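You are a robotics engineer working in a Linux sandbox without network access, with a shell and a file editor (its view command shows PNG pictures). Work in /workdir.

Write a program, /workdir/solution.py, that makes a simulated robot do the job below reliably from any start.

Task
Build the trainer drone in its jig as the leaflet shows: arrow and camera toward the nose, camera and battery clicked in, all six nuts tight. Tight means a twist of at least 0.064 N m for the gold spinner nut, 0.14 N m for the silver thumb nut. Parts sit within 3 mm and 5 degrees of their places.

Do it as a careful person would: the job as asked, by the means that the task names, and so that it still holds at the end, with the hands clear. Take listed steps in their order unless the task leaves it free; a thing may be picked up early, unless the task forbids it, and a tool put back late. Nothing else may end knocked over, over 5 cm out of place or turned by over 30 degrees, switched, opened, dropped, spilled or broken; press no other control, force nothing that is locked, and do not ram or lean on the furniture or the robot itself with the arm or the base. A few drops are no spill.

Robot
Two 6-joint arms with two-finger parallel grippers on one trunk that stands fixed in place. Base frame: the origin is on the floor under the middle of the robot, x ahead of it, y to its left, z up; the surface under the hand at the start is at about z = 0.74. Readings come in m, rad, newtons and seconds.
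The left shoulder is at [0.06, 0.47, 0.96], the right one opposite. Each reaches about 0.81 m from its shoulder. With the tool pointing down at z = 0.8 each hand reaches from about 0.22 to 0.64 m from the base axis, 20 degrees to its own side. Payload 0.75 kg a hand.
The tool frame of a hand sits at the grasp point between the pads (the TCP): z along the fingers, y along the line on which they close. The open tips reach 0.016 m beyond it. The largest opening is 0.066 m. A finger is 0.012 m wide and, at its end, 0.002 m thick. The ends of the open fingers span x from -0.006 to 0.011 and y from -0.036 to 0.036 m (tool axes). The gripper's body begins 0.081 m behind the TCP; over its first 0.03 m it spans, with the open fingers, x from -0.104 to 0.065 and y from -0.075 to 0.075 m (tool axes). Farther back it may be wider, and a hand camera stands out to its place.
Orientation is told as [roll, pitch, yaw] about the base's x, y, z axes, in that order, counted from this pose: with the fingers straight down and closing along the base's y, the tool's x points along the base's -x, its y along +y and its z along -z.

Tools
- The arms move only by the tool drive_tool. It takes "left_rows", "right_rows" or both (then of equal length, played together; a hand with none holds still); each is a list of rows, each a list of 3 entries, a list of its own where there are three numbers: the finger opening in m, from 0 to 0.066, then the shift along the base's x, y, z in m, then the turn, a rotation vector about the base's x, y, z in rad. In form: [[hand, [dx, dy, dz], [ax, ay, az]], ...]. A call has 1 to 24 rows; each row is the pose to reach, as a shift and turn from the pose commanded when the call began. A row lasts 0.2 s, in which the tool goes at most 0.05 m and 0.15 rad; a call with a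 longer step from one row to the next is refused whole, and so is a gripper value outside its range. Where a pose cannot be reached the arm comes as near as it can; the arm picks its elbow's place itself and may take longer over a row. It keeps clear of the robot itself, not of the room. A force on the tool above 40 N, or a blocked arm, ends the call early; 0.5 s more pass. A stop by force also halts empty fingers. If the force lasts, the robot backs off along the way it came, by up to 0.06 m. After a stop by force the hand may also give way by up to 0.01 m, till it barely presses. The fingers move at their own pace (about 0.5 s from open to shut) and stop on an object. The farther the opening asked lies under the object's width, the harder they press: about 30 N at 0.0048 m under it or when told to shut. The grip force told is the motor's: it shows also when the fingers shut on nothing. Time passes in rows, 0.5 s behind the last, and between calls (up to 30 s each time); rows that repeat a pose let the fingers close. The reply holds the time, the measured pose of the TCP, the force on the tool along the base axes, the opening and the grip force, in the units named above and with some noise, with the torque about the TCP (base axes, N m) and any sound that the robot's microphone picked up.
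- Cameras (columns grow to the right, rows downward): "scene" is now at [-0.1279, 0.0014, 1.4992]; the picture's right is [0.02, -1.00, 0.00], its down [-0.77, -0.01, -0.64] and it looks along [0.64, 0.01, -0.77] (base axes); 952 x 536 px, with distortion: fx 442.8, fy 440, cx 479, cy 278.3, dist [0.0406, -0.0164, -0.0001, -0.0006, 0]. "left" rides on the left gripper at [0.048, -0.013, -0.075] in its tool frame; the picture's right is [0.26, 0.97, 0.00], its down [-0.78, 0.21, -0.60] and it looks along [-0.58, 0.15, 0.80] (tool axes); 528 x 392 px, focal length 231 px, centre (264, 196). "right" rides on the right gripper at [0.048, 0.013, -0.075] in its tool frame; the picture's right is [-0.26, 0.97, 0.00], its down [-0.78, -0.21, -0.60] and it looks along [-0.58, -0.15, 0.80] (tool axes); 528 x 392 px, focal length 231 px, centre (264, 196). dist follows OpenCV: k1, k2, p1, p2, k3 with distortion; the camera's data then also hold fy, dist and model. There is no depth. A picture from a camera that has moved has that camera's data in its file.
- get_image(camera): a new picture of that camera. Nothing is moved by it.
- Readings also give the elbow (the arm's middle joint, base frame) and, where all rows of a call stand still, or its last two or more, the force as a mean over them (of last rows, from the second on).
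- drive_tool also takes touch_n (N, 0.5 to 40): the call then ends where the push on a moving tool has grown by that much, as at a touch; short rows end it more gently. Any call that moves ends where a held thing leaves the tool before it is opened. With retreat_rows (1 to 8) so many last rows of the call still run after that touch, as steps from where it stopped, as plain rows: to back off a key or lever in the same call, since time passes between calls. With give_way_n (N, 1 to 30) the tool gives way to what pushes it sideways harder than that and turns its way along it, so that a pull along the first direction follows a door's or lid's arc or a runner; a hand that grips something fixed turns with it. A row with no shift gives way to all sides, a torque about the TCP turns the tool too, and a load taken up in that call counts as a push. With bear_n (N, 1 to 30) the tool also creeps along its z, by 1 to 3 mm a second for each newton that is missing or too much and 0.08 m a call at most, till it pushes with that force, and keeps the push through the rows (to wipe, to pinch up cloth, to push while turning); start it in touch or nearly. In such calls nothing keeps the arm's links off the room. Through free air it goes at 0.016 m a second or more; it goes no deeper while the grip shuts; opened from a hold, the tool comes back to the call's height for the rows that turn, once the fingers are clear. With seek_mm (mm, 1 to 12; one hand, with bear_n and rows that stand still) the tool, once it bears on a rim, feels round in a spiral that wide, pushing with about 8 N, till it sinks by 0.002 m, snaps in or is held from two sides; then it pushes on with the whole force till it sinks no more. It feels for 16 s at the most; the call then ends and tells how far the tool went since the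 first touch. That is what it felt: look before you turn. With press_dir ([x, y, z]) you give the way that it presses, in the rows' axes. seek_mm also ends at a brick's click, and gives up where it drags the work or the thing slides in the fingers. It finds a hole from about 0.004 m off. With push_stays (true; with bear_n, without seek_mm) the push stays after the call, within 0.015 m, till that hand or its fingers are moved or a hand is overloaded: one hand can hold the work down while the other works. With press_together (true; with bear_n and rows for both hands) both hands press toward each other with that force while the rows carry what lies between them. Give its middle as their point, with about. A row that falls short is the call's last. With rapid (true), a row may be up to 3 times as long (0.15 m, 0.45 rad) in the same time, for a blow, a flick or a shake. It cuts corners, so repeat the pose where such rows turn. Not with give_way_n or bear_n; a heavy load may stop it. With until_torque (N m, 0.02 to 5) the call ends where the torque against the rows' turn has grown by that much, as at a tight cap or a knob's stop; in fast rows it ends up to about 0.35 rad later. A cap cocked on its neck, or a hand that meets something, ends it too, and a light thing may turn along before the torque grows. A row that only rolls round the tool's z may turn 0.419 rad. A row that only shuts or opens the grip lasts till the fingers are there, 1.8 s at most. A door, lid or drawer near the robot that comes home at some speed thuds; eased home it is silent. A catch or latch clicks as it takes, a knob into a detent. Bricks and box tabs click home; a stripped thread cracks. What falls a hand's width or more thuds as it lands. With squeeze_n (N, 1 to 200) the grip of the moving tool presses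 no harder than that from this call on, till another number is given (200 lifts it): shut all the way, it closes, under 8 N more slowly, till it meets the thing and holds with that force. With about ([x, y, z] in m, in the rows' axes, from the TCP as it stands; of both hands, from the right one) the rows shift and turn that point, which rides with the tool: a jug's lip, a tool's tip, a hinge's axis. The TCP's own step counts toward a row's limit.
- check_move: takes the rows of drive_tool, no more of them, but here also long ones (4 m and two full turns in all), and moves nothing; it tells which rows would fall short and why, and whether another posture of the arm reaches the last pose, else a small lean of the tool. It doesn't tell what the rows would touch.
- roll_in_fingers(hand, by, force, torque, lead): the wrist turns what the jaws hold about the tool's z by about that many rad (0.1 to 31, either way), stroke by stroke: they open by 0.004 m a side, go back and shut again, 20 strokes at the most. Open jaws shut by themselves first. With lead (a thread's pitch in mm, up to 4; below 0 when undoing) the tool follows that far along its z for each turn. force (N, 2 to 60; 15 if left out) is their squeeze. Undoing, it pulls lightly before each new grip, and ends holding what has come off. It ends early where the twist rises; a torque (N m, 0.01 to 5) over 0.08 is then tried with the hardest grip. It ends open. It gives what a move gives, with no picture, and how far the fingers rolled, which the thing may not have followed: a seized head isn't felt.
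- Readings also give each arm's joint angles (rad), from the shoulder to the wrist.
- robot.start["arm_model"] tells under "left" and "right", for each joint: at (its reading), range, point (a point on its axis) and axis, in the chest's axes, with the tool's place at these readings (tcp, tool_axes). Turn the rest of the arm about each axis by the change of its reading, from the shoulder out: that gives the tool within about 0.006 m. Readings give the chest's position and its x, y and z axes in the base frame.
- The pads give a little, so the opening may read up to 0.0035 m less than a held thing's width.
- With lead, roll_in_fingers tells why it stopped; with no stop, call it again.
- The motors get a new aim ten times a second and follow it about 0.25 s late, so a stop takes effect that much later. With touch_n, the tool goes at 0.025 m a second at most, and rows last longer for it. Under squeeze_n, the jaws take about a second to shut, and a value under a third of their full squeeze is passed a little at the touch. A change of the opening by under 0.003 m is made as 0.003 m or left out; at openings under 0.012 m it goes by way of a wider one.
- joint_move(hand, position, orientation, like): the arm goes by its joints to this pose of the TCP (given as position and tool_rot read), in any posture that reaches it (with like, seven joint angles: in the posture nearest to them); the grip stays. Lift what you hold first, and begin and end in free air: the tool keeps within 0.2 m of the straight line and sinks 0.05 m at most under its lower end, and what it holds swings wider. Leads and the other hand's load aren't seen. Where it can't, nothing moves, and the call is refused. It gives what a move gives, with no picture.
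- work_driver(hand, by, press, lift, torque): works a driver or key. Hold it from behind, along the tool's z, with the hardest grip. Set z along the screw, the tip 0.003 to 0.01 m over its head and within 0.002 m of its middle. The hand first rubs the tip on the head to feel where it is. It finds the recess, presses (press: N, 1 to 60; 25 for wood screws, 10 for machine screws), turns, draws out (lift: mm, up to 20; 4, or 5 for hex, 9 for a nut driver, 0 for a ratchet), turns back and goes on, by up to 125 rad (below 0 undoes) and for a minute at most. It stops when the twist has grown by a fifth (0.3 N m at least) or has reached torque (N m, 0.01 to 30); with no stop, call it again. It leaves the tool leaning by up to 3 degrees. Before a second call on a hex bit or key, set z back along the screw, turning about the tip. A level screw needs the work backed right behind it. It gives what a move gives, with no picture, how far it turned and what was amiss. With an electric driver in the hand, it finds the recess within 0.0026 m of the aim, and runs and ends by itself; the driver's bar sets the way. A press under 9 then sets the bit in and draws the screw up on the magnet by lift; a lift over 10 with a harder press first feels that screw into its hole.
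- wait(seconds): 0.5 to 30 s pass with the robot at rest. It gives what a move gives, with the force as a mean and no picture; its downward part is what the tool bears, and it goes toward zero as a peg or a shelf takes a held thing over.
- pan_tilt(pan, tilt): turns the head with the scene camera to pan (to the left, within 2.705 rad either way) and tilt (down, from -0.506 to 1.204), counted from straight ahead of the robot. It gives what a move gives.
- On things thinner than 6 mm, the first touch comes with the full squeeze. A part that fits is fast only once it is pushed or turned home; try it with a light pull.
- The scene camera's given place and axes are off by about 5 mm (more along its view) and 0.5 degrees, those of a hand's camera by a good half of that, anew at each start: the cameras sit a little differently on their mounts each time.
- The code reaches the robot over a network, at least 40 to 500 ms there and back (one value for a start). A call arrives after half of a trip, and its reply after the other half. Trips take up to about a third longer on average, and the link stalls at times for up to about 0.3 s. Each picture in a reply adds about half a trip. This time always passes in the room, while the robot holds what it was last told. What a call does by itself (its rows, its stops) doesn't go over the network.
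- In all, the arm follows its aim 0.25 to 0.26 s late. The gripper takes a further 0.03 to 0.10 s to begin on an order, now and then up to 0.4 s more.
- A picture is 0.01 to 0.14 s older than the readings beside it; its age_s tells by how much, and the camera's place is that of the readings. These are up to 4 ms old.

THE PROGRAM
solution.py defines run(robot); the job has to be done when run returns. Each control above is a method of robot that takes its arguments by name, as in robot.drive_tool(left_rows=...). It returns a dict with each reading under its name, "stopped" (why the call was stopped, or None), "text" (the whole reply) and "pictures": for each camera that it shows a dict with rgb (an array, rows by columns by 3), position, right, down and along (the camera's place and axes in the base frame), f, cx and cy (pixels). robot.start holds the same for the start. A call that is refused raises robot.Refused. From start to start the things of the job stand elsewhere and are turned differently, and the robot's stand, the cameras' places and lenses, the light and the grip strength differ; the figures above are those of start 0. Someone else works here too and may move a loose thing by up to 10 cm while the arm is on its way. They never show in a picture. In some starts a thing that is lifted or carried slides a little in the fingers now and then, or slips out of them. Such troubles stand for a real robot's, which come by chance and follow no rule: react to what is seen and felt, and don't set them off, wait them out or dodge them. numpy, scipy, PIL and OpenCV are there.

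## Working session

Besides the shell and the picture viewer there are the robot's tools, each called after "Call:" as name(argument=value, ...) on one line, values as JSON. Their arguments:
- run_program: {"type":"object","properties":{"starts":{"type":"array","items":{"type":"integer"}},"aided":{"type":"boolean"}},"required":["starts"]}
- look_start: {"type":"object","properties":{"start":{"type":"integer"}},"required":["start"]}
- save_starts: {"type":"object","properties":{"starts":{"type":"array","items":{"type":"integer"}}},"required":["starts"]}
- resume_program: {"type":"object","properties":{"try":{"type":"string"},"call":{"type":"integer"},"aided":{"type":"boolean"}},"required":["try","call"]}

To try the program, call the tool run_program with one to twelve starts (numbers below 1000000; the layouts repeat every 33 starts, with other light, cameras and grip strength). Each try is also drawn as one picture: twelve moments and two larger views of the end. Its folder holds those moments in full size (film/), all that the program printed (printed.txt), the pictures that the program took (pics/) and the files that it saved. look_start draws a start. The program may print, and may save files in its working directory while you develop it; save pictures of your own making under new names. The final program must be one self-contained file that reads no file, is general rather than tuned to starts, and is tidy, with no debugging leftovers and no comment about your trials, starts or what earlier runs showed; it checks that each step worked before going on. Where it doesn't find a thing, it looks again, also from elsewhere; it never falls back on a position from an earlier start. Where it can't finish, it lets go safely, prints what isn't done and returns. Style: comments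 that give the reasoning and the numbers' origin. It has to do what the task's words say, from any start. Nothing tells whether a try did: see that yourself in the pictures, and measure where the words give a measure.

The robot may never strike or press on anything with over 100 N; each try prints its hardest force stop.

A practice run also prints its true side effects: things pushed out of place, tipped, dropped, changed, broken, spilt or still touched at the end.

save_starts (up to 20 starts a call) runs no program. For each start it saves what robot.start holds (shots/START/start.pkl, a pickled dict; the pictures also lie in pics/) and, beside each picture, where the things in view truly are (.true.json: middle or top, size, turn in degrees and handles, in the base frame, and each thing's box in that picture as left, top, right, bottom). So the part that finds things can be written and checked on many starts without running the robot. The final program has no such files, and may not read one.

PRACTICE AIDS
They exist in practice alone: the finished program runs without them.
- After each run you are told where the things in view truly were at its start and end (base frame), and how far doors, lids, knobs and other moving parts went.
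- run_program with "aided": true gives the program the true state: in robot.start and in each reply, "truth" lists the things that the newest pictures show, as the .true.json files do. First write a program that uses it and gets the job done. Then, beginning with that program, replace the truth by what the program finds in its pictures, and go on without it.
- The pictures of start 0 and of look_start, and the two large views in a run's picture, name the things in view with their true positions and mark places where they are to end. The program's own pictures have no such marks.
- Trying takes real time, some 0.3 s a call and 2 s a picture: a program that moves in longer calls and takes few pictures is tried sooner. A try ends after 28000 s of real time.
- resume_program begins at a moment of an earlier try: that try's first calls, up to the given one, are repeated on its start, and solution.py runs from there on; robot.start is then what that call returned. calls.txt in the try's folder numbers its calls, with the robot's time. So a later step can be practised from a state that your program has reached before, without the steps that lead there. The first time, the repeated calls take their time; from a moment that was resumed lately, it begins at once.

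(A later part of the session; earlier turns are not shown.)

```bash
cd /workdir/dev; cat work.py
```

```text
from plan import *
#--


def raised(hand, T, level):
    """The joints with the tool lifted to a level, and drawn in as far as the reach demands."""
    inward = unit((SHOULDER[hand.side] - T[:3, 3]) * (1, 1, 0))
    for pull in np.arange(0, 0.15, 0.01) if level > T[2, 3] else ():
        q = hand.joints_for(shifted(T, UP * (level - T[2, 3]) + pull * inward))
        if reachable(q):
            return q
    return hand.joints_for(T)


def clearance(hand, room, path):
    """How high the hand and its load pass over things along a path of joint angles."""
    tools = np.array([hand.tool_at(q) for q in path])
    points = hand_at(tools, max(hand.width, hand.opening))
    if hand.load:
        shape = hand.load.kind.shape
        load = apply(hand.load.T, np.vstack([shape.a, (shape.a + shape.b) / 2, shape.core]))
        points = np.hstack([points, load @ tools[:, :3, :3].transpose(0, 2, 1) + tools[:, None, :3, 3]])
    return room.headroom(points, 10).min()


def route(hand, room, goal):
    """A way to a pose: straight up, across at the lowest level that clears all by 25 mm, and straight down."""
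    start, best, path = hand.T, -np.inf, None
    for level in TABLE + np.arange(0.05, 0.34, 0.02):
        up, over = raised(hand, start, level), raised(hand, goal, level)
        across = hand.swing(over, up)
        free = clearance(hand, room, np.vstack([up, across]))
        if free > best:
            best, path = free, [hand.line(hand.tool_at(up), 0.15), across, hand.line(goal, 0.15, hand.tool_at(over))]
        if free > 0.025:
            break
    return np.vstack(path)


def arrow_way(board, shots):
    """The board's pose, turned so that its white arrow and sockets lie where the pictures show them."""
    ways = [Part(BOARD, board.T @ pose(rot_z(k * math.pi / 2))) for k in range(4)]
    log('   arrow', np.array([way.painted(shots) for way in ways]))  #D
    return max(ways, key=lambda way: way.painted(shots)).T


class Worker(Bench):
    """Carries parts about the bench."""

    def bodies(self, *but):
        return [(DISC, part.T) if part.kind in PROPS and part in self.built else part.body for part in self.things if part not in but]

    def room(self, *but):
        return Room(self.bodies(*but))

    def around(self, part):
        return nearby([other for other in self.things if other is not part], part.middle, 0.08)

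    def nearest(self, point):
        return min(self.hands, key=lambda hand: norm(point - SHOULDER[hand.side]))

    def lift(self, hand):
        """Goes straight up. In free air the hand also learns anew which pose it was last told."""
        hand.go(hand.tool_at(raised(hand, hand.T, hand.T[2, 3] + HOVER)), 0.06)

    def rest(self, hands):
        for hand in hands:
            if np.abs(hand.q - park(hand)).max() > 0.1:
                hand.follow(route(hand, self.room(), hand.tool_at(park(hand))))

    def travel(self, hand, goal):
        self.rest(other for other in self.hands if other is not hand)
        if hand.doubt > 3:
            self.lift(hand)
        hand.follow(route(hand, self.room(), goal))

    def overlook(self, hand, point, distance, headings=(0.5, -0.5)):
        """Pictures of a point from above, from its two sides."""
        room, shots, hand.opening = self.room(), [], WIDEST
        for heading in headings:
            for d in distance + np.arange(0, 0.16, 0.02):
                q = outlook(hand, point, d, tool_turn(bearing(hand, point) + heading, 0), (264 + 150 * heading, 80), TABLE)
                if q is not None and clearance(hand, room, [q]) > 0.025:
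                    self.travel(hand, hand.tool_at(q))
                    shots.append(hand.look())
                    break
        return shots

    def inspect(self, hand, part):
        """Measures a loose part closely."""
        kind, others = part.kind, self.around(part)
        shots = self.overlook(hand, part.middle, max(0.15, 2.5 * kind.shape.radius))
        seen = look_for(kind, shots, [part.T[:3, :3]] + kind.rests * (len(kind.rests) > 1), part.T, 0.01, others, (0, 0.004))
        if not kind.fold and shots:
            # A nut shows so few edges, and so many glints, that it is also tried in every way that it can lie.
            starts = (kind.resting(rot_z(yaw) @ R, seen.middle[:2]) for R in kind.rests + kind.falls for yaw in np.arange(0, 6.2, 0.52))
            T = max((fit(shots, kind.shape, T, others, [0.005, 0.005, 0.001, 0.002, 0.002, 0.2], (10, 5, 3), 80) for T in starts),
                    key=lambda found: found[1])[0]
            seen = max(seen, Part(kind, T, agreement(shots, kind, T, others)), key=lambda part: part.match)
        level, tilt = kind.levelled(seen.T)
        log('inspect', kind.name, show(inv(part.T) @ seen.T), seen.match, 'foot', seen.foot * 1e3, 'tilt', math.degrees(tilt), 'at', seen.middle)  #D
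        if tilt < 0.2 and shots:
            level = fit(shots, kind.shape, level, others, [0.003] * 3 + [0.002, 0.002, 0.05], (4, 3, 2))[0]
            flat = Part(kind, level, agreement(shots, kind, level, others))
            log('   flat', flat.match, 'foot', flat.foot * 1e3)  #D
            seen = flat if flat.match > seen.match - 0.03 else seen
        for shot in shots: note('inspect ' + kind.name, shot, [seen.body], others)  #D
        if seen.match < kind.sure - 0.1 or any(seen.clashes(other) for other in self.built):
            self.lose(part)
        seen.T = shifted(seen.T, max(0, -seen.foot) * UP)
        part.T, part.match, part.inspected = arrow_way(seen, shots) if kind is BOARD else seen.T, seen.match, True

    def lose(self, part):
        for parts in (self.loose, self.built):
            if part in parts:
                parts.remove(part)
        self.last_seen[part.kind] = part.middle
        raise Trouble(f'the {part.kind.name} is not where it should be')

    def search(self, kind):
        """Looks for a missing part round where it was last seen, and then all over the bench."""
        wanted = self.missing(kind)
        if kind in self.last_seen:
            point = self.last_seen.pop(kind) * (1, 1, 0) + TABLE * UP
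            shots = self.overlook(self.nearest(point), point, 0.28, (0.6, 0, -0.6))
            for shot in shots: note('search ' + kind.name, shot, [], [])  #D
            for aloft in (False, True):
                if self.missing(kind) == wanted:
                    self.take_stock([kind], shots, shots, point[:2], 0.17, aloft)
        for stagger in (0.03, -0.03):
            if self.missing(kind) == wanted:
                self.rest(self.hands)
                self.survey(stagger)
        log('search', kind.name, wanted, '->', self.missing(kind), [(p.middle.round(3), round(p.match, 2)) for p in self.loose if p.kind is kind])  #D
        if self.missing(kind) == wanted:
            raise Trouble(f'the {kind.name} is nowhere to be seen')

    def take(self, hand, part, grip):
        """Picks a part up, looking at it twice more on the way down."""
        kind, grips, others = part.kind, grips_of(part.kind), self.around(part)
        hold, width, first, shots = grips.T[grip], grips.width[grip], part.T, []

        def look():
            shots.append(hand.look())
            part.T, match, length = fit(shots, kind.shape, part.T, others, [1.5 * MM, 1.5 * MM, MM, 0.003, 0.003, 0.02], (4, 3, 2), prior=first)
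            log('refit', show(inv(first) @ part.T), match, length, agreement(shots[-1:], kind, part.T, others), part.match)  #D
            note('refit ' + kind.name, shots[-1], [part.body], others)  #D
            if agreement(shots[-1:], kind, part.T, others) < 0.45 * part.match:
                raise Trouble(f'the {kind.name} has moved')

        # Should this try fail, the next one is to prefer another grip.
        self.penalty[kind] = self.penalty.get(kind, 0.0) + 0.4 * grips.like(grip)
        hand.opening = min(WIDEST, width + 0.03)
        self.travel(hand, shifted(part.T @ hold, HOVER * UP))
        look()
        room = self.room(part)
        # A finger on a propeller has to come down near the hub, where the blade is low, and is aimed before it touches.
        spares = (0.006,) if kind in PROPS and grips.cost[grip] < ROUGH else (0.018, 0.013, 0.008)
        above = 4 * MM * UP * (kind in PROPS)
        hand.opening = min(WIDEST, width + next((spare for spare in spares if room.headroom(
            hand_at([part.T @ hold], width + spare), 3)[0] > -0.5 * MM), spares[-1]))
        hand.go(shifted(part.T @ hold, above), 0.06, free=kind in PROPS)
        look()
        if hand.settle(shifted(part.T @ hold, above)) > 5 * MM:
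            raise Trouble(f'the fingers do not get round the {kind.name}')
        if kind in PROPS:
            hand.go(shifted(part.T @ hold, -2 * MM * UP), 0.03, free=False)
        log('grasp miss', show(inv(part.T @ hold) @ hand.T))  #D
        hand.send([0.0] * 5, squeeze_n=16 if kind in PROPS else 200)
        log('closed', hand.width * 1e3, 'of', width * 1e3, show(inv(part.T @ hold) @ hand.T))  #D
        if not hand.grips(width):
            raise Trouble(f'the fingers missed the {kind.name}')
        # The fingers draw the part to the middle between them.
        held = inv(hand.T) @ part.T
        held[1, 3] -= apply(held, grips.centre[grip])[1]
        self.loose.remove(part)
        hand.load, hand.expected, hand.held_width = Part(kind, held), held, hand.width
        hand.go(shifted(hand.T, HOVER * UP), 0.06, free=False)
        self.weigh_up(hand, hand.look())

    def weigh_up(self, hand, shot):
        """Measures how the load lies in the fingers. It turns most easily about the line on which they close."""
        load, view, fingers = hand.load, shot.bare(hand.mount), [(shot.fingers, np.eye(4))]
        if not hand.grips(hand.held_width):
            raise Trouble(f'the {load.kind.name} has slipped out')
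        tight = np.array([0.7 * MM, 0.3 * MM, 0.7 * MM, 0.005, 0.008, 0.015])
        loose = np.array([2 * MM, 0.5 * MM, 2 * MM, 0.06, 0.08, 0.08])

        def best(starts, sd, reaches):
            return max((fit([view], load.kind.shape, T, fingers, sd, reaches, 200, pivot=apply(inv(T), PAD))[:2] for T in starts),
                       key=lambda found: found[1])

        def slid(angles, shifts=((0, 0, 0),)):
            return [shifted(turned(hand.expected, rot_y(angle), PAD), np.array(shift) * MM) for angle in angles for shift in shifts]

        T, match = best([hand.expected], tight, (4, 3, 2))
        d = lambda T: show(pose(T[:3, :3] @ hand.expected[:3, :3].T, apply(T @ inv(hand.expected), PAD) - PAD))  #D
        log('in hand', d(T), match, hand.width * 1e3)  #D
        # Wider searches, each made only if the match has fallen far enough, and believed only if it gains enough.
        widest = 0.12, 0.07, slid(np.arange(-0.6, 0.61, 0.15), [(0, 0, 0), (0, 0, 5), (4, 0, 0), (-4, 0, 0)]), loose, (9, 5, 3, 2)
        if load.kind in PROPS:
            searches = [(0.02, 0.0, [hand.expected @ pose(rot_z(yaw)) for yaw in np.arange(-0.4, 0.41, 0.1)], loose, (8, 5, 3, 2)), widest]
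        elif load.kind is SPINNER:
            # It is mostly seen end-on, where its glints would pass for the outline of a tilted nut.
            searches = [(-1.0, 0.03, slid([0], [(2, 0, 0), (-2, 0, 0)]), tight, (4, 3, 2))]
        else:
            searches = [(0.02, 0.02, slid((-0.14, -0.08, -0.04, 0.04, 0.08, 0.14)), tight * (1, 1, 1, 2, 3, 2), (6, 3, 2)), widest]
        for fall, gain, starts, sd, reaches in searches:
            if match < load.match - fall:
                found, better = best(starts, sd, reaches)
                log('   slid', d(found), better)  #D
                if better > match + gain:
                    T, match, hand.expected = found, better, found
        note('held ' + load.kind.name, view, [(load.kind.shape, T)], fingers)  #D
        load.T, load.match = T, match

    def easiest(self, hand, places):
        """Of some places for the load, each a pose and a cost, the one that suits the way in which it is held."""
        tools = np.array([T for T, _ in places]) @ inv(hand.load.T)
        above = tools + np.outer(np.r_[UP, 0], [0, 0, 0, 0.03])
        cost = np.maximum(strain(hand, tools), strain(hand, above)) + [cost for _, cost in places]
        k = np.argsort(cost)[:100]
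        cost[k] += np.minimum(5, crowding(self.room(), tools[k], np.full(len(k), hand.width)))
        k = k[cost[k].argmin()]
        if not np.isfinite(cost[k]):
            raise Trouble(f'the {hand.load.kind.name} cannot be brought there as it is held')
        return places[k][0]

    def let_go(self, hand):
        hand.send([hand.width + 0.012] * 3)
        hand.load = None

    def set_down(self, hand, goal):
        """Lowers the load until the bench bears it, 3 mm past where it should touch."""
        load = hand.load
        self.travel(hand, shifted(goal, 0.025 * UP) @ inv(load.T))
        self.weigh_up(hand, hand.look())
        goal = self.easiest(hand, [(goal, 0)])
        hand.go(shifted(goal, -0.003 * UP) @ inv(load.T), 0.04, free=False)
        log('set down', show(inv(goal) @ hand.T @ load.T))  #D
        self.let_go(hand)
        self.loose.append(Part(load.kind, goal))
        self.lift(hand)

    def put_aside(self, hand):
        """Sets the load down on a free spot: as it usually lies if the grip allows that, or else as it is held."""
        load, room = hand.load, self.room()
        places = resting_places(load.kind, room, self.jig, load.kind.rests)
        held = (hand.T @ load.T)[:3, :3]
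        self.set_down(hand, self.easiest(hand, places + [
            (load.kind.resting(rot_z(yaw_of(T)) @ held, apply(T, load.kind.shape.middle)[:2]), 3 + cost) for T, cost in places]))

    def recover(self):
        """After a mishap: lifts the hands clear, sets down what they still hold, and notes where the rest was lost."""
        for hand in self.hands:
            if hand.load and not hand.grips(hand.held_width):
                self.last_seen[hand.load.kind], hand.load = apply(hand.T, PAD), None
            if not hand.load and hand.opening < hand.width + 0.004:
                self.let_go(hand)
            if clearance(hand, self.room(), [hand.q]) < 0.03 or hand.doubt > 3:
                self.lift(hand)
            if hand.load:
                self.put_aside(hand)
```

```bash
cd /workdir/dev; cat fitter.py bench.py
```

```text
from work import *
#--


class Search:
    """Where a hole may yet be, given that the pictures place it to a millimetre and that it was not under past tries."""

    def __init__(self):
        steps = np.arange(-16, 17) * 0.25 * MM
        self.places = np.stack(np.meshgrid(steps, steps), -1)
        self.odds = (1 + (norm(self.places) / (1.5 * MM)) ** 2) ** -2.5

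    def aim(self):
        # The hand lands within about 0.7 mm of its aim.
        return np.r_[self.places.reshape(-1, 2)[cv2.GaussianBlur(self.odds, (0, 0), 3).argmax()], 0]

    def rule_out(self, aim, end):
        """A blocked tip slides from about its aim to where it ends, and the hole was not on that way."""
        for place, share in ((aim, 0.55), ((aim + end) / 2, 0.45), (end, 0.55)):
            self.odds = self.odds * (1 - share * np.exp(-(norm(self.places - place[:2]) / MM) ** 4))


class Fitter(Worker):
    """Fits a part that is in the hand into the drone."""

    def host(self, kind, seat):
        if kind.host:
            return next(part for part in self.things if part.kind is kind.host)
        return min((part for part in self.built if part.kind in ARMS), key=lambda part: norm(part.middle - seat[:3, 3]))

    def seat_on_host(self, kind, seat):
        """A seat of the leaflet, moved along with the part that locates it."""
        host = self.host(kind, seat)
        drawn = [T for other, place in seats_in(self.jig) if other is host.kind for T in alike(other, place)] or [self.jig]
        return host.T @ inv(min(drawn, key=lambda T: abs(T - host.T).sum())) @ seat

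    def sway_of(self, part):
        """The way in which a part on a motor moves when the arm swivels on its pins, which have a few degrees of play."""
        return unit(np.cross(UP, (part.T - self.jig)[:3, 3])) * (part.kind.host is None)

    def unseat(self, part):
        self.built.remove(part)
        self.loose.append(part)
        self.last_carried = part

    def joined(self, parts):
        """Several parts as one shape in the jig's frame."""
        return Shape([solid for part in parts for solid in moved(part.kind.shape.solids, inv(self.jig) @ part.T)])

    def frame(self, but=None):
        """The jig and what is built in it, without the propellers, which spin, and their nuts."""
        return self.joined(part for part in self.fixtures[:1] + self.built if part is not but and part.kind.host or part.kind is JIG)

    def locate_frame(self, shots, site, error):
        """How the frame appears shifted round a site from the hand's present posture."""
        T, match, length = fit(shots, self.frame(), error @ self.jig, [], [1.5 * MM, 1.5 * MM, MM] + [0.003] * 3, (5, 3, 2), 400,
                               prior=self.jig, pivot=apply(inv(self.jig), site))
        log('frame', show(pose((T @ inv(self.jig))[:3, :3], apply(T @ inv(self.jig), site) - site)), match, length)  #D
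        return T @ inv(self.jig)

    def locate(self, shot, host, site, error):
        """The same for one part of the frame, which has some play in it."""
        error = self.locate_frame([shot], site, error)
        others = [(part.kind.shape, error @ part.T) for part in self.fixtures[:1] + self.built if part is not host]
        sd = [0.4 * MM, 0.4 * MM, 0.1 * MM, 0.001, 0.001, 0.008 if host.kind in ARMS else 0.004]
        H, match, length = fit([shot], host.kind.shape, error @ host.T, others, sd, (3, 2), pivot=host.kind.mates.mean(0))
        log('host', show(inv(error @ host.T) @ H), match, length)  #D
        load = shot.hand.load  #D
        note('sight', shot, ([(load.kind.shape, shot.tool @ load.T)] if load else []) + [(host.kind.shape, H)], others + [(shot.fingers, shot.tool)])  #D
        return H @ inv(host.T)

    def sight(self, hand, host, error):
        """Looks at the load and at the part that takes it."""
        shot, load = hand.look(), hand.load
        self.weigh_up(hand, shot)
        if load.match < 0.3:
            raise Trouble(f'the {load.kind.name} has turned in the fingers')
        shot.covered = shot.covered | cv2.dilate(shot.mask([(load.kind.shape, shot.tool @ load.T)]), np.ones((5, 5), np.uint8))
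        return self.locate(shot, host, apply(shot.tool @ load.T, load.kind.marks.mean(0)), error)

    def engage(self, hand, seat):
        """Pecks with the load until it goes onto its pins or between its walls. Returns the seat as the hand sees it.

        Each peck is aimed some 9 mm past the first touch, so that the soft arm presses with a few newtons if blocked.
        """
        load, search, error = hand.load, Search(), np.eye(4)
        kind, host = load.kind, self.host(load.kind, seat)

        def tool(height, aside=0):
            return shifted(error @ seat, height * UP + aside) @ inv(load.T)

        def offset():
            return apply(hand.T @ load.T, kind.mates) - apply(error @ seat, kind.mates)

        self.travel(hand, tool(kind.entry + 0.015))
        error = self.sight(hand, host, error)
        self.easiest(hand, [(seat, 0)])
        hand.go(tool(kind.entry + 0.004), 0.05)
        error = self.sight(hand, host, error)
        for attempt in range(24):
            aside = search.aim()
            above, below = tool(kind.entry + 0.004, aside), tool(max(kind.entry - 0.009, -0.003), aside)
            hand.follow(np.vstack([hand.line(above, 0.04), hand.line(below, 0.03, above)]), free=False)
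            log('peck', attempt, aside[:2] * 1e3, offset().ravel().round(4) * 1e3)  #D
            if offset()[:, 2].max() < kind.inside or attempt % 4 == 3:
                error = self.sight(hand, host, error)
                log('seen', offset().ravel().round(4) * 1e3)  #D
                # A nut also gets that low by sliding off the side of its stud.
                if offset()[:, 2].max() < kind.inside and (kind.fold or norm(offset()[0, :2]) < (1.7 + 0.1 * attempt) * MM):
                    return error @ seat
            search.rule_out(aside, offset().mean(0))
        raise Trouble(f'the {kind.name} does not go in')

    def insert(self, hand, seat):
        """Takes the load home and lets it go. The camera and the battery are pressed ever harder until they click."""
        load, hand.clicked = hand.load, False
        kind = load.kind
        seat = self.easiest(hand, [(T, gap(T, seat)[1]) for T in alike(kind, seat)])
        seen = self.engage(hand, seat)
        mark(self, 'engaged')  #D
        if kind in CLICKING:
            for newtons in (12, 16, 20, 24, 26):
                if not hand.clicked:
                    hand.bear(newtons)
            hand.bear(1)
            if not hand.clicked:
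                raise Trouble(f'the {kind.name} does not click in')
        elif kind in PROPS:
            hand.go(shifted(hand.T, (seen - hand.T @ load.T)[2, 3] * UP), 0.04, free=False)
        elif kind.entry > 0.006:
            hand.go(shifted(seen, -0.003 * UP) @ inv(load.T), 0.04, free=False)
        log('down', show(inv(seen) @ hand.T @ load.T))  #D
        self.let_go(hand)
        return Part(kind, seat)

    def pictures_of(self, hand, point, distance, shape):
        """Two pictures of a point of the drone, their cameras placed so that they agree on a shape in the jig's frame."""
        shots = self.overlook(hand, point, distance)
        for shot in shots:
            T = fit([shot], shape, self.jig, [], [2 * MM] * 3 + [0.005] * 3, (5, 3, 2), 400, pivot=apply(inv(self.jig), point))[0]
            shot.T = self.jig @ inv(T) @ shot.T
        return shots

    def measure(self, hand, part):
        """Looks at a built part from two sides. Returns its best fit in its seat, its best fit at all, and the pictures."""
        kind, seat, frame = part.kind, part.T, self.frame(part)
        shots, others = self.pictures_of(hand, part.middle, max(0.15, 2.2 * kind.shape.radius), frame), [(frame, self.jig)]
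        starts, play = [seat], 0.7 * MM
        if kind in PROPS:
            spun = (fit(shots, kind.shape, seat @ pose(rot_z(yaw)), others, [2 * MM, 2 * MM, MM, 0.01, 0.01, 0.2], (8, 4), 100)
                    for yaw in np.radians(np.arange(0, 120, 8)))
            seat = pose(rot_z(yaw_of(max(spun, key=lambda found: found[1])[0])), seat[:3, 3])
        if kind in ARMS:
            starts = [turned(seat, rot_z(yaw), apply(seat, kind.mates.mean(0))) for yaw in (0, 0.03, -0.03)]
        elif kind in PROPS:
            starts, play = [shifted(seat, aside * MM * self.sway_of(part)) for aside in (0, 3.5, -3.5)], 1.5 * MM
        seated = max((fit(shots, kind.shape, T, others, [play, play, 0.1 * MM, 0.001, 0.001, 0.03], (4, 3, 2), pivot=kind.mates.mean(0))
                      for T in starts), key=lambda found: found[1])
        free = max((fit(shots, kind.shape, shifted(seated[0], lift * UP), others, [3 * MM] * 3 + [0.06] * 3, (8, 5, 3, 2))
                    for lift in np.linspace(0, kind.entry, 3)), key=lambda found: found[1])
        log('PLACED', kind.name, show(inv(seat) @ seated[0]), seated[1], 'free', show(inv(seat) @ free[0]), free[1])  #D
        for shot in shots: note('check ' + kind.name, shot, [(kind.shape, seated[0]), (kind.shape, free[0])], others)  #D
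        return Part(kind, *seated[:2]), Part(kind, *free[:2]), shots

    def check(self, hand, part):
        """Makes sure that a part sits in its place; if not, it counts as loose again."""
        kind = part.kind
        seated, free, shots = self.measure(hand, part)
        if max(seated.match, free.match) < 0.3:
            self.lose(part)
        off = norm(apply(free.T, kind.mates) - apply(seated.T, kind.mates)).max()
        askew = free.match > seated.match + 0.03 and off > 2.5 * MM
        if askew or kind is BOARD and gap(arrow_way(seated, shots), seated.T)[1] > 1:
            part.T = free.T
            self.unseat(part)
            raise Trouble(f'the {kind.name} does not sit right')
        part.T = seated.T
        if not kind.host:
            self.swivel(self.host(kind, part.T), part.T[:3, 3])

    def find_nut(self, shots, nut, guess, others, rise):
        """The pose of a nut on its stud, which may be higher or lower than a guess by rise.

        A motor sways by up to 8 mm, and the gold nut on it shows better by its colour than by its edges.
        """
        gold, sway = nut.kind is SPINNER, self.sway_of(nut)
        sd = np.r_[0.8 * MM + 1.5 * MM * abs(sway[:2]), rise, 0.003, 0.003, 0.001]
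        starts = [0 * UP, rise * UP, -rise * UP] + [aside * MM * sway for aside in (3, -3, 6.5, -6.5) if gold]
        found = max((Part(nut.kind, *fit(shots, nut.kind.shape, shifted(guess, start), others, sd, (5, 3, 2))[:2]) for start in starts),
                    key=lambda seen: seen.match + gold * seen.painted(shots))
        for shot in shots: note('nut', shot, [found.body], others)  #D
        log('   match', found.match, found.painted(shots))  #D
        if (found.painted(shots) if gold else found.match) < 0.2:
            self.lose(nut)
        return found.T

    def view_nut(self, nut):
        """Measures a nut on its stud from above."""
        frame = self.frame(nut)
        shots = self.pictures_of(self.nearest(nut.middle), nut.middle, 0.15, frame)
        nut.T = self.find_nut(shots, nut, nut.T, [(frame, self.jig)], 1.5 * MM)

    def swivel(self, arm, point):
        """Notes that a motor arm has turned on its pins so that its shaft stands under a point."""
        pins = apply(arm.T, arm.kind.mates.mean(0))
        arm.T = turned(arm.T, rot_z(math.atan2(*(point - pins)[1::-1]) - yaw_of(arm.T)), pins)
from calib import *
#--


class Part:
    """A thing at pose T. Once built in, it has the number of its step. to_go: how far down a nut is yet to be turned."""

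    inspected, step, to_go, tightenings, draws = False, None, 4 * MM, 0, 0

    def __init__(self, kind, T, match=1.0):
        self.kind, self.T, self.match = kind, T, match

    @property
    def body(self):
        return self.kind.shape, self.T

    @property
    def middle(self):
        return apply(self.T, self.kind.shape.middle)

    @property
    def foot(self):
        """How high its lowest corner is above the table."""
        return apply(self.T, np.vstack([self.kind.shape.a, self.kind.shape.b]))[:, 2].min() - TABLE

    def painted(self, views):
        """How well the colours seen all over it suit its paints, each paint counting alike."""
        scores = []
        for view in views:
            uv = view.pixels(apply(self.T, self.kind.shape.core))
            grid = np.stack(np.meshgrid(*(np.linspace(a, b, 50) for a, b in zip(uv.min(0), uv.max(0)))), -1)
            paints = view.cast([self.body], grid.reshape(-1, 2))[3]
            suit, shown = likeness(view.colours(grid).reshape(-1, 3), paints), view.shows(grid).ravel()
            scores += [suit[shown & (paints == paint)].mean() for paint in set(paints[shown]) - {UNKNOWN}]
        return np.mean(scores or [0])

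    def sunk_in(self, other, depth):
        """The share of this part that lies deeper than depth in another."""
        if norm(self.middle - other.middle) > self.kind.shape.radius + other.kind.shape.radius:
            return 0.0
        return (other.kind.shape.distance(apply(inv(other.T) @ self.T, self.kind.shape.core)) < -depth).mean()

    def clashes(self, other):
        """Whether two sightings take up the same room, so that one of them is false."""
        if other.kind not in KIT or self.kind not in KIT:
            return self.sunk_in(other, 1.5 * MM) > 0.4
        twins = self.kind is other.kind and norm(self.middle - other.middle) < 0.3 * self.kind.shape.radius
        return twins or max(self.sunk_in(other, -1.5 * MM), other.sunk_in(self, -1.5 * MM)) > 0.3


def nearby(parts, point, radius):
    return [part.body for part in parts if norm(part.middle - point) < radius + part.kind.shape.radius]


def best_views(views, kind, T, count):
    """The views that show most of a part, and largest."""
    points, middle = apply(T, kind.shape.core), apply(T, kind.shape.middle)
    worth = np.array([v.shows(v.pixels(points)).mean() ** 2 * v.f / norm(v.eye - middle) for v in views])
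    return [views[i] for i in np.argsort(-worth)[:count] if worth[i] > 0.35 * worth.max()]


def slid(T, kind, view, lift):
    """A pose moved along a view's line of sight, so that it lies higher by lift and looks much the same."""
    ray = view.eye - apply(T, kind.shape.middle)
    return shifted(T, ray * lift / ray[2])


def leeway(kind, raised=False):
    """How far a lying part may be from a guess: flat on the table, unless it may lie on other things."""
    return np.array([0.01, 0.01, 0.008, 0.12, 0.12, 0.2]) if kind.slants or raised else FLAT


def agreement(views, kind, T, others):
    """How well a pose matches in each view, allowing for the millimetre or two by which the views disagree."""
    fits = [fit([view], kind.shape, T, others, [0.0015] * 3 + [0.02] * 3, (3, 2), 150) for view in views]
    return sum(match * length for _, match, length in fits) / max(1e-6, sum(length for _, _, length in fits))


def look_for(kind, views, turns, near, span, others, lifts=(0,)):
    """The best fit of a kind that lies within span of a sighting, and higher than that by one of the lifts."""
    views = best_views(views, kind, near, 3)
    middle = apply(near, kind.shape.middle)
    patch = views[0].cropped(middle, span + 1.2 * kind.shape.radius) if views else None
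    if patch is None:
        return Part(kind, near, 0.0)
    finder, sd = Finder(patch), leeway(kind, len(lifts) > 1)
    lift = middle[2] - apply(kind.resting(near[:3, :3]), kind.shape.middle)[2]
    guesses = [guess for R in turns for guess in finder.guesses(kind, R, middle[:2], span + 0.8 * kind.shape.radius, 4, lift)]
    guesses = [near] + [T for _, T in sorted(guesses, key=lambda guess: -guess[0])
                        if norm(apply(T, kind.shape.middle) - middle) < 1.5 * span + 0.3 * kind.shape.radius][:4]
    fits = sorted((fit(views[:1], kind.shape, T, others, sd, (5, 2), 150) for T in guesses), key=lambda x: -x[1])
    found = []
    for T, match, _ in fits[:3]:
        if match > 0.85 * fits[0][1] and all(gap(T, part.T)[1] > 0.3 for part in found):
            T = max((fit(views, kind.shape, slid(T, kind, views[0], dz), others, sd, (6, 3), 100) for dz in lifts),
                    key=lambda x: x[1])[0]
            found.append(Part(kind, T, agreement(views, kind, T, others)))
    return max(found, key=lambda part: part.match, default=Part(kind, near, 0.0))


def recognise(kind, wanted, finder, views, turns, centre, span, known, aloft):
    """Spots parts of a kind in one picture, checks them in the others, and returns the best that are new.

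    aloft: they may have fallen onto the drone.
    """
    parts = [part for part in known if part.kind in KIT]
    fixtures = [part for part in known if part.kind not in KIT]
    apart = 0.5 if kind.shape.radius > 0.05 else 9
    guesses = sorted((guess for R in turns for guess in finder.guesses(kind, R, centre, span, 4 * wanted + 2, apart=apart)),
                     key=lambda guess: -guess[0])
    sightings = []
    for _, T in guesses[:4 * wanted + 4]:
        T, match, _ = fit([finder.view], kind.shape, T, nearby(parts, T[:3, 3], 0.1), leeway(kind), (4, 2), 150)
        if match > 0.3 and not any(Part(kind, T).clashes(other) for other in parts):
            sightings.append(Part(kind, T, match))
    tried, checked, found = [], [], []
    for seen in sorted(sightings, key=lambda part: -part.match):
        sure = sum(part.match > kind.sure + 0.05 for part in checked) >= wanted
        if sure or len(tried) > 2 * wanted or any(seen.clashes(other) for other in tried + checked):
            continue
        beside = any(seen.sunk_in(other, -0.01) > 0 for other in fixtures)
        lifts = np.arange(0, 0.07 if aloft else 0.025 if kind.slants else 0.01 if beside else MM, 0.0075)
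        part = look_for(kind, views, turns, seen.T, 0.015, nearby(parts, seen.middle, 0.1), lifts)
        tried.append(seen)
        rivals = [other for other in checked if part.clashes(other)]
        if (part.foot > -(8 if kind.slants else 4) * MM and all(part.match > other.match for other in rivals)
                and not any(part.clashes(other) for other in known)):
            checked = [other for other in checked if other not in rivals] + [part]
    return sorted((part for part in checked if part.match > kind.sure), key=lambda part: -part.match)[:wanted]


def scene_view(robot):
    picture = robot.get_image(camera='scene')['pictures']['scene']
    return View(picture, table_colour(View(picture, 1.0)))


def spot(kind, view, centre, span, sd):
    """The best fit of a large thing in one picture."""
    fits = [fit([view], kind.shape, T, [], sd, (12, 6, 3, 2)) for _, T in Finder(view).guesses(kind, UPRIGHT[0], centre, span, 5)]
    T, match, _ = max(fits, key=lambda x: x[1], default=(None, 0, 0))
    return Part(kind, T, match) if match > kind.sure else None


class Bench:
    """What is known of the things on the bench."""

    def __init__(self, robot):
        self.robot, self.hands = robot, [Hand(robot, side) for side in SHOULDER]
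        self.fixtures, self.loose, self.built = [], [], []
        self.last_seen, self.penalty, self.last_carried = {}, {}, None

    @property
    def things(self):
        return self.fixtures + self.built + self.loose

    def missing(self, kind):
        return KIT.get(kind, 1) - sum(part.kind is kind for part in self.things)

    def set_up(self):
        """Finds the jig and the leaflet, and calibrates both arms and the scene camera on the jig."""
        for hand in self.hands:
            hand.jump(park(hand))
        for pan, tilt in ((0, 0.9), (0.15, 1.0), (-0.15, 0.8)):
            self.robot.pan_tilt(pan=pan, tilt=tilt)
            scene = scene_view(self.robot)
            seen = spot(JIG, scene, (0.45, 0), (0.3, 0.45), FLAT)
            if seen:
                break
        else:
            raise Trouble('the jig is not to be seen')
        self.jig, _ = calibrate(self.hands, seen.T)
        self.scene_error = self.jig @ inv(seen.T)
        scene.T = self.scene_error @ scene.T
        leaflet = spot(LEAFLET, scene, (0.8, 0), (0.25, 0.6), [0.03, 0.03, 0.003, 0.01, 0.03, 0.1])
        self.fixtures = [Part(JIG, self.jig)] + [leaflet] * bool(leaflet)

    def sweep(self, hand, stagger=0.0):
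        """Pictures from 0.27 m of all of the bench that a hand reaches."""
        s, shots = MIRROR[hand.side], []
        hand.opening = WIDEST
        for x, y in [(x, 0.36) for x in np.arange(0.27, 0.73, 0.09)] + [(0.66, 0.05), (0.38, 0.05), (0.28, 0.05)]:
            q = outlook(hand, np.array([x + stagger, -s * (y + stagger), TABLE]), 0.27, tool_turn(0.2 * s, 0), (264, 70), TABLE + 0.14)
            if q is not None:
                hand.follow(hand.swing(q))
                shots.append(hand.look())
        hand.follow(hand.swing(park(hand)))
        return shots

    def take_stock(self, kinds, pictures, shots, centre, span, aloft=False):
        """Looks through pictures for the missing parts of some kinds, as they usually lie and then as if fallen."""
        for fallen in (False, True):
            for picture in pictures:
                finder = None
                for kind in kinds:
                    turns = kind.falls if fallen else kind.rests
                    if self.missing(kind) > 0 and turns:
                        finder = finder or Finder(picture)
                        finder.explained = picture.mask([p.body for p in self.things if p.kind in KIT or p.kind is LEAFLET])
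                        found = recognise(kind, self.missing(kind), finder, shots, turns, centre, span, self.things, aloft)
                        (self.loose if kind in KIT else self.fixtures).extend(found)

    def survey(self, stagger=0.0):
        shots = [shot for hand in self.hands for shot in self.sweep(hand, stagger)]
        scene = scene_view(self.robot)
        scene.T = self.scene_error @ scene.T
        self.take_stock(list(KIT) + [RACK, PEG_BOARD], [scene] + shots, shots, (0.52, 0), (0.32, 0.72))
```

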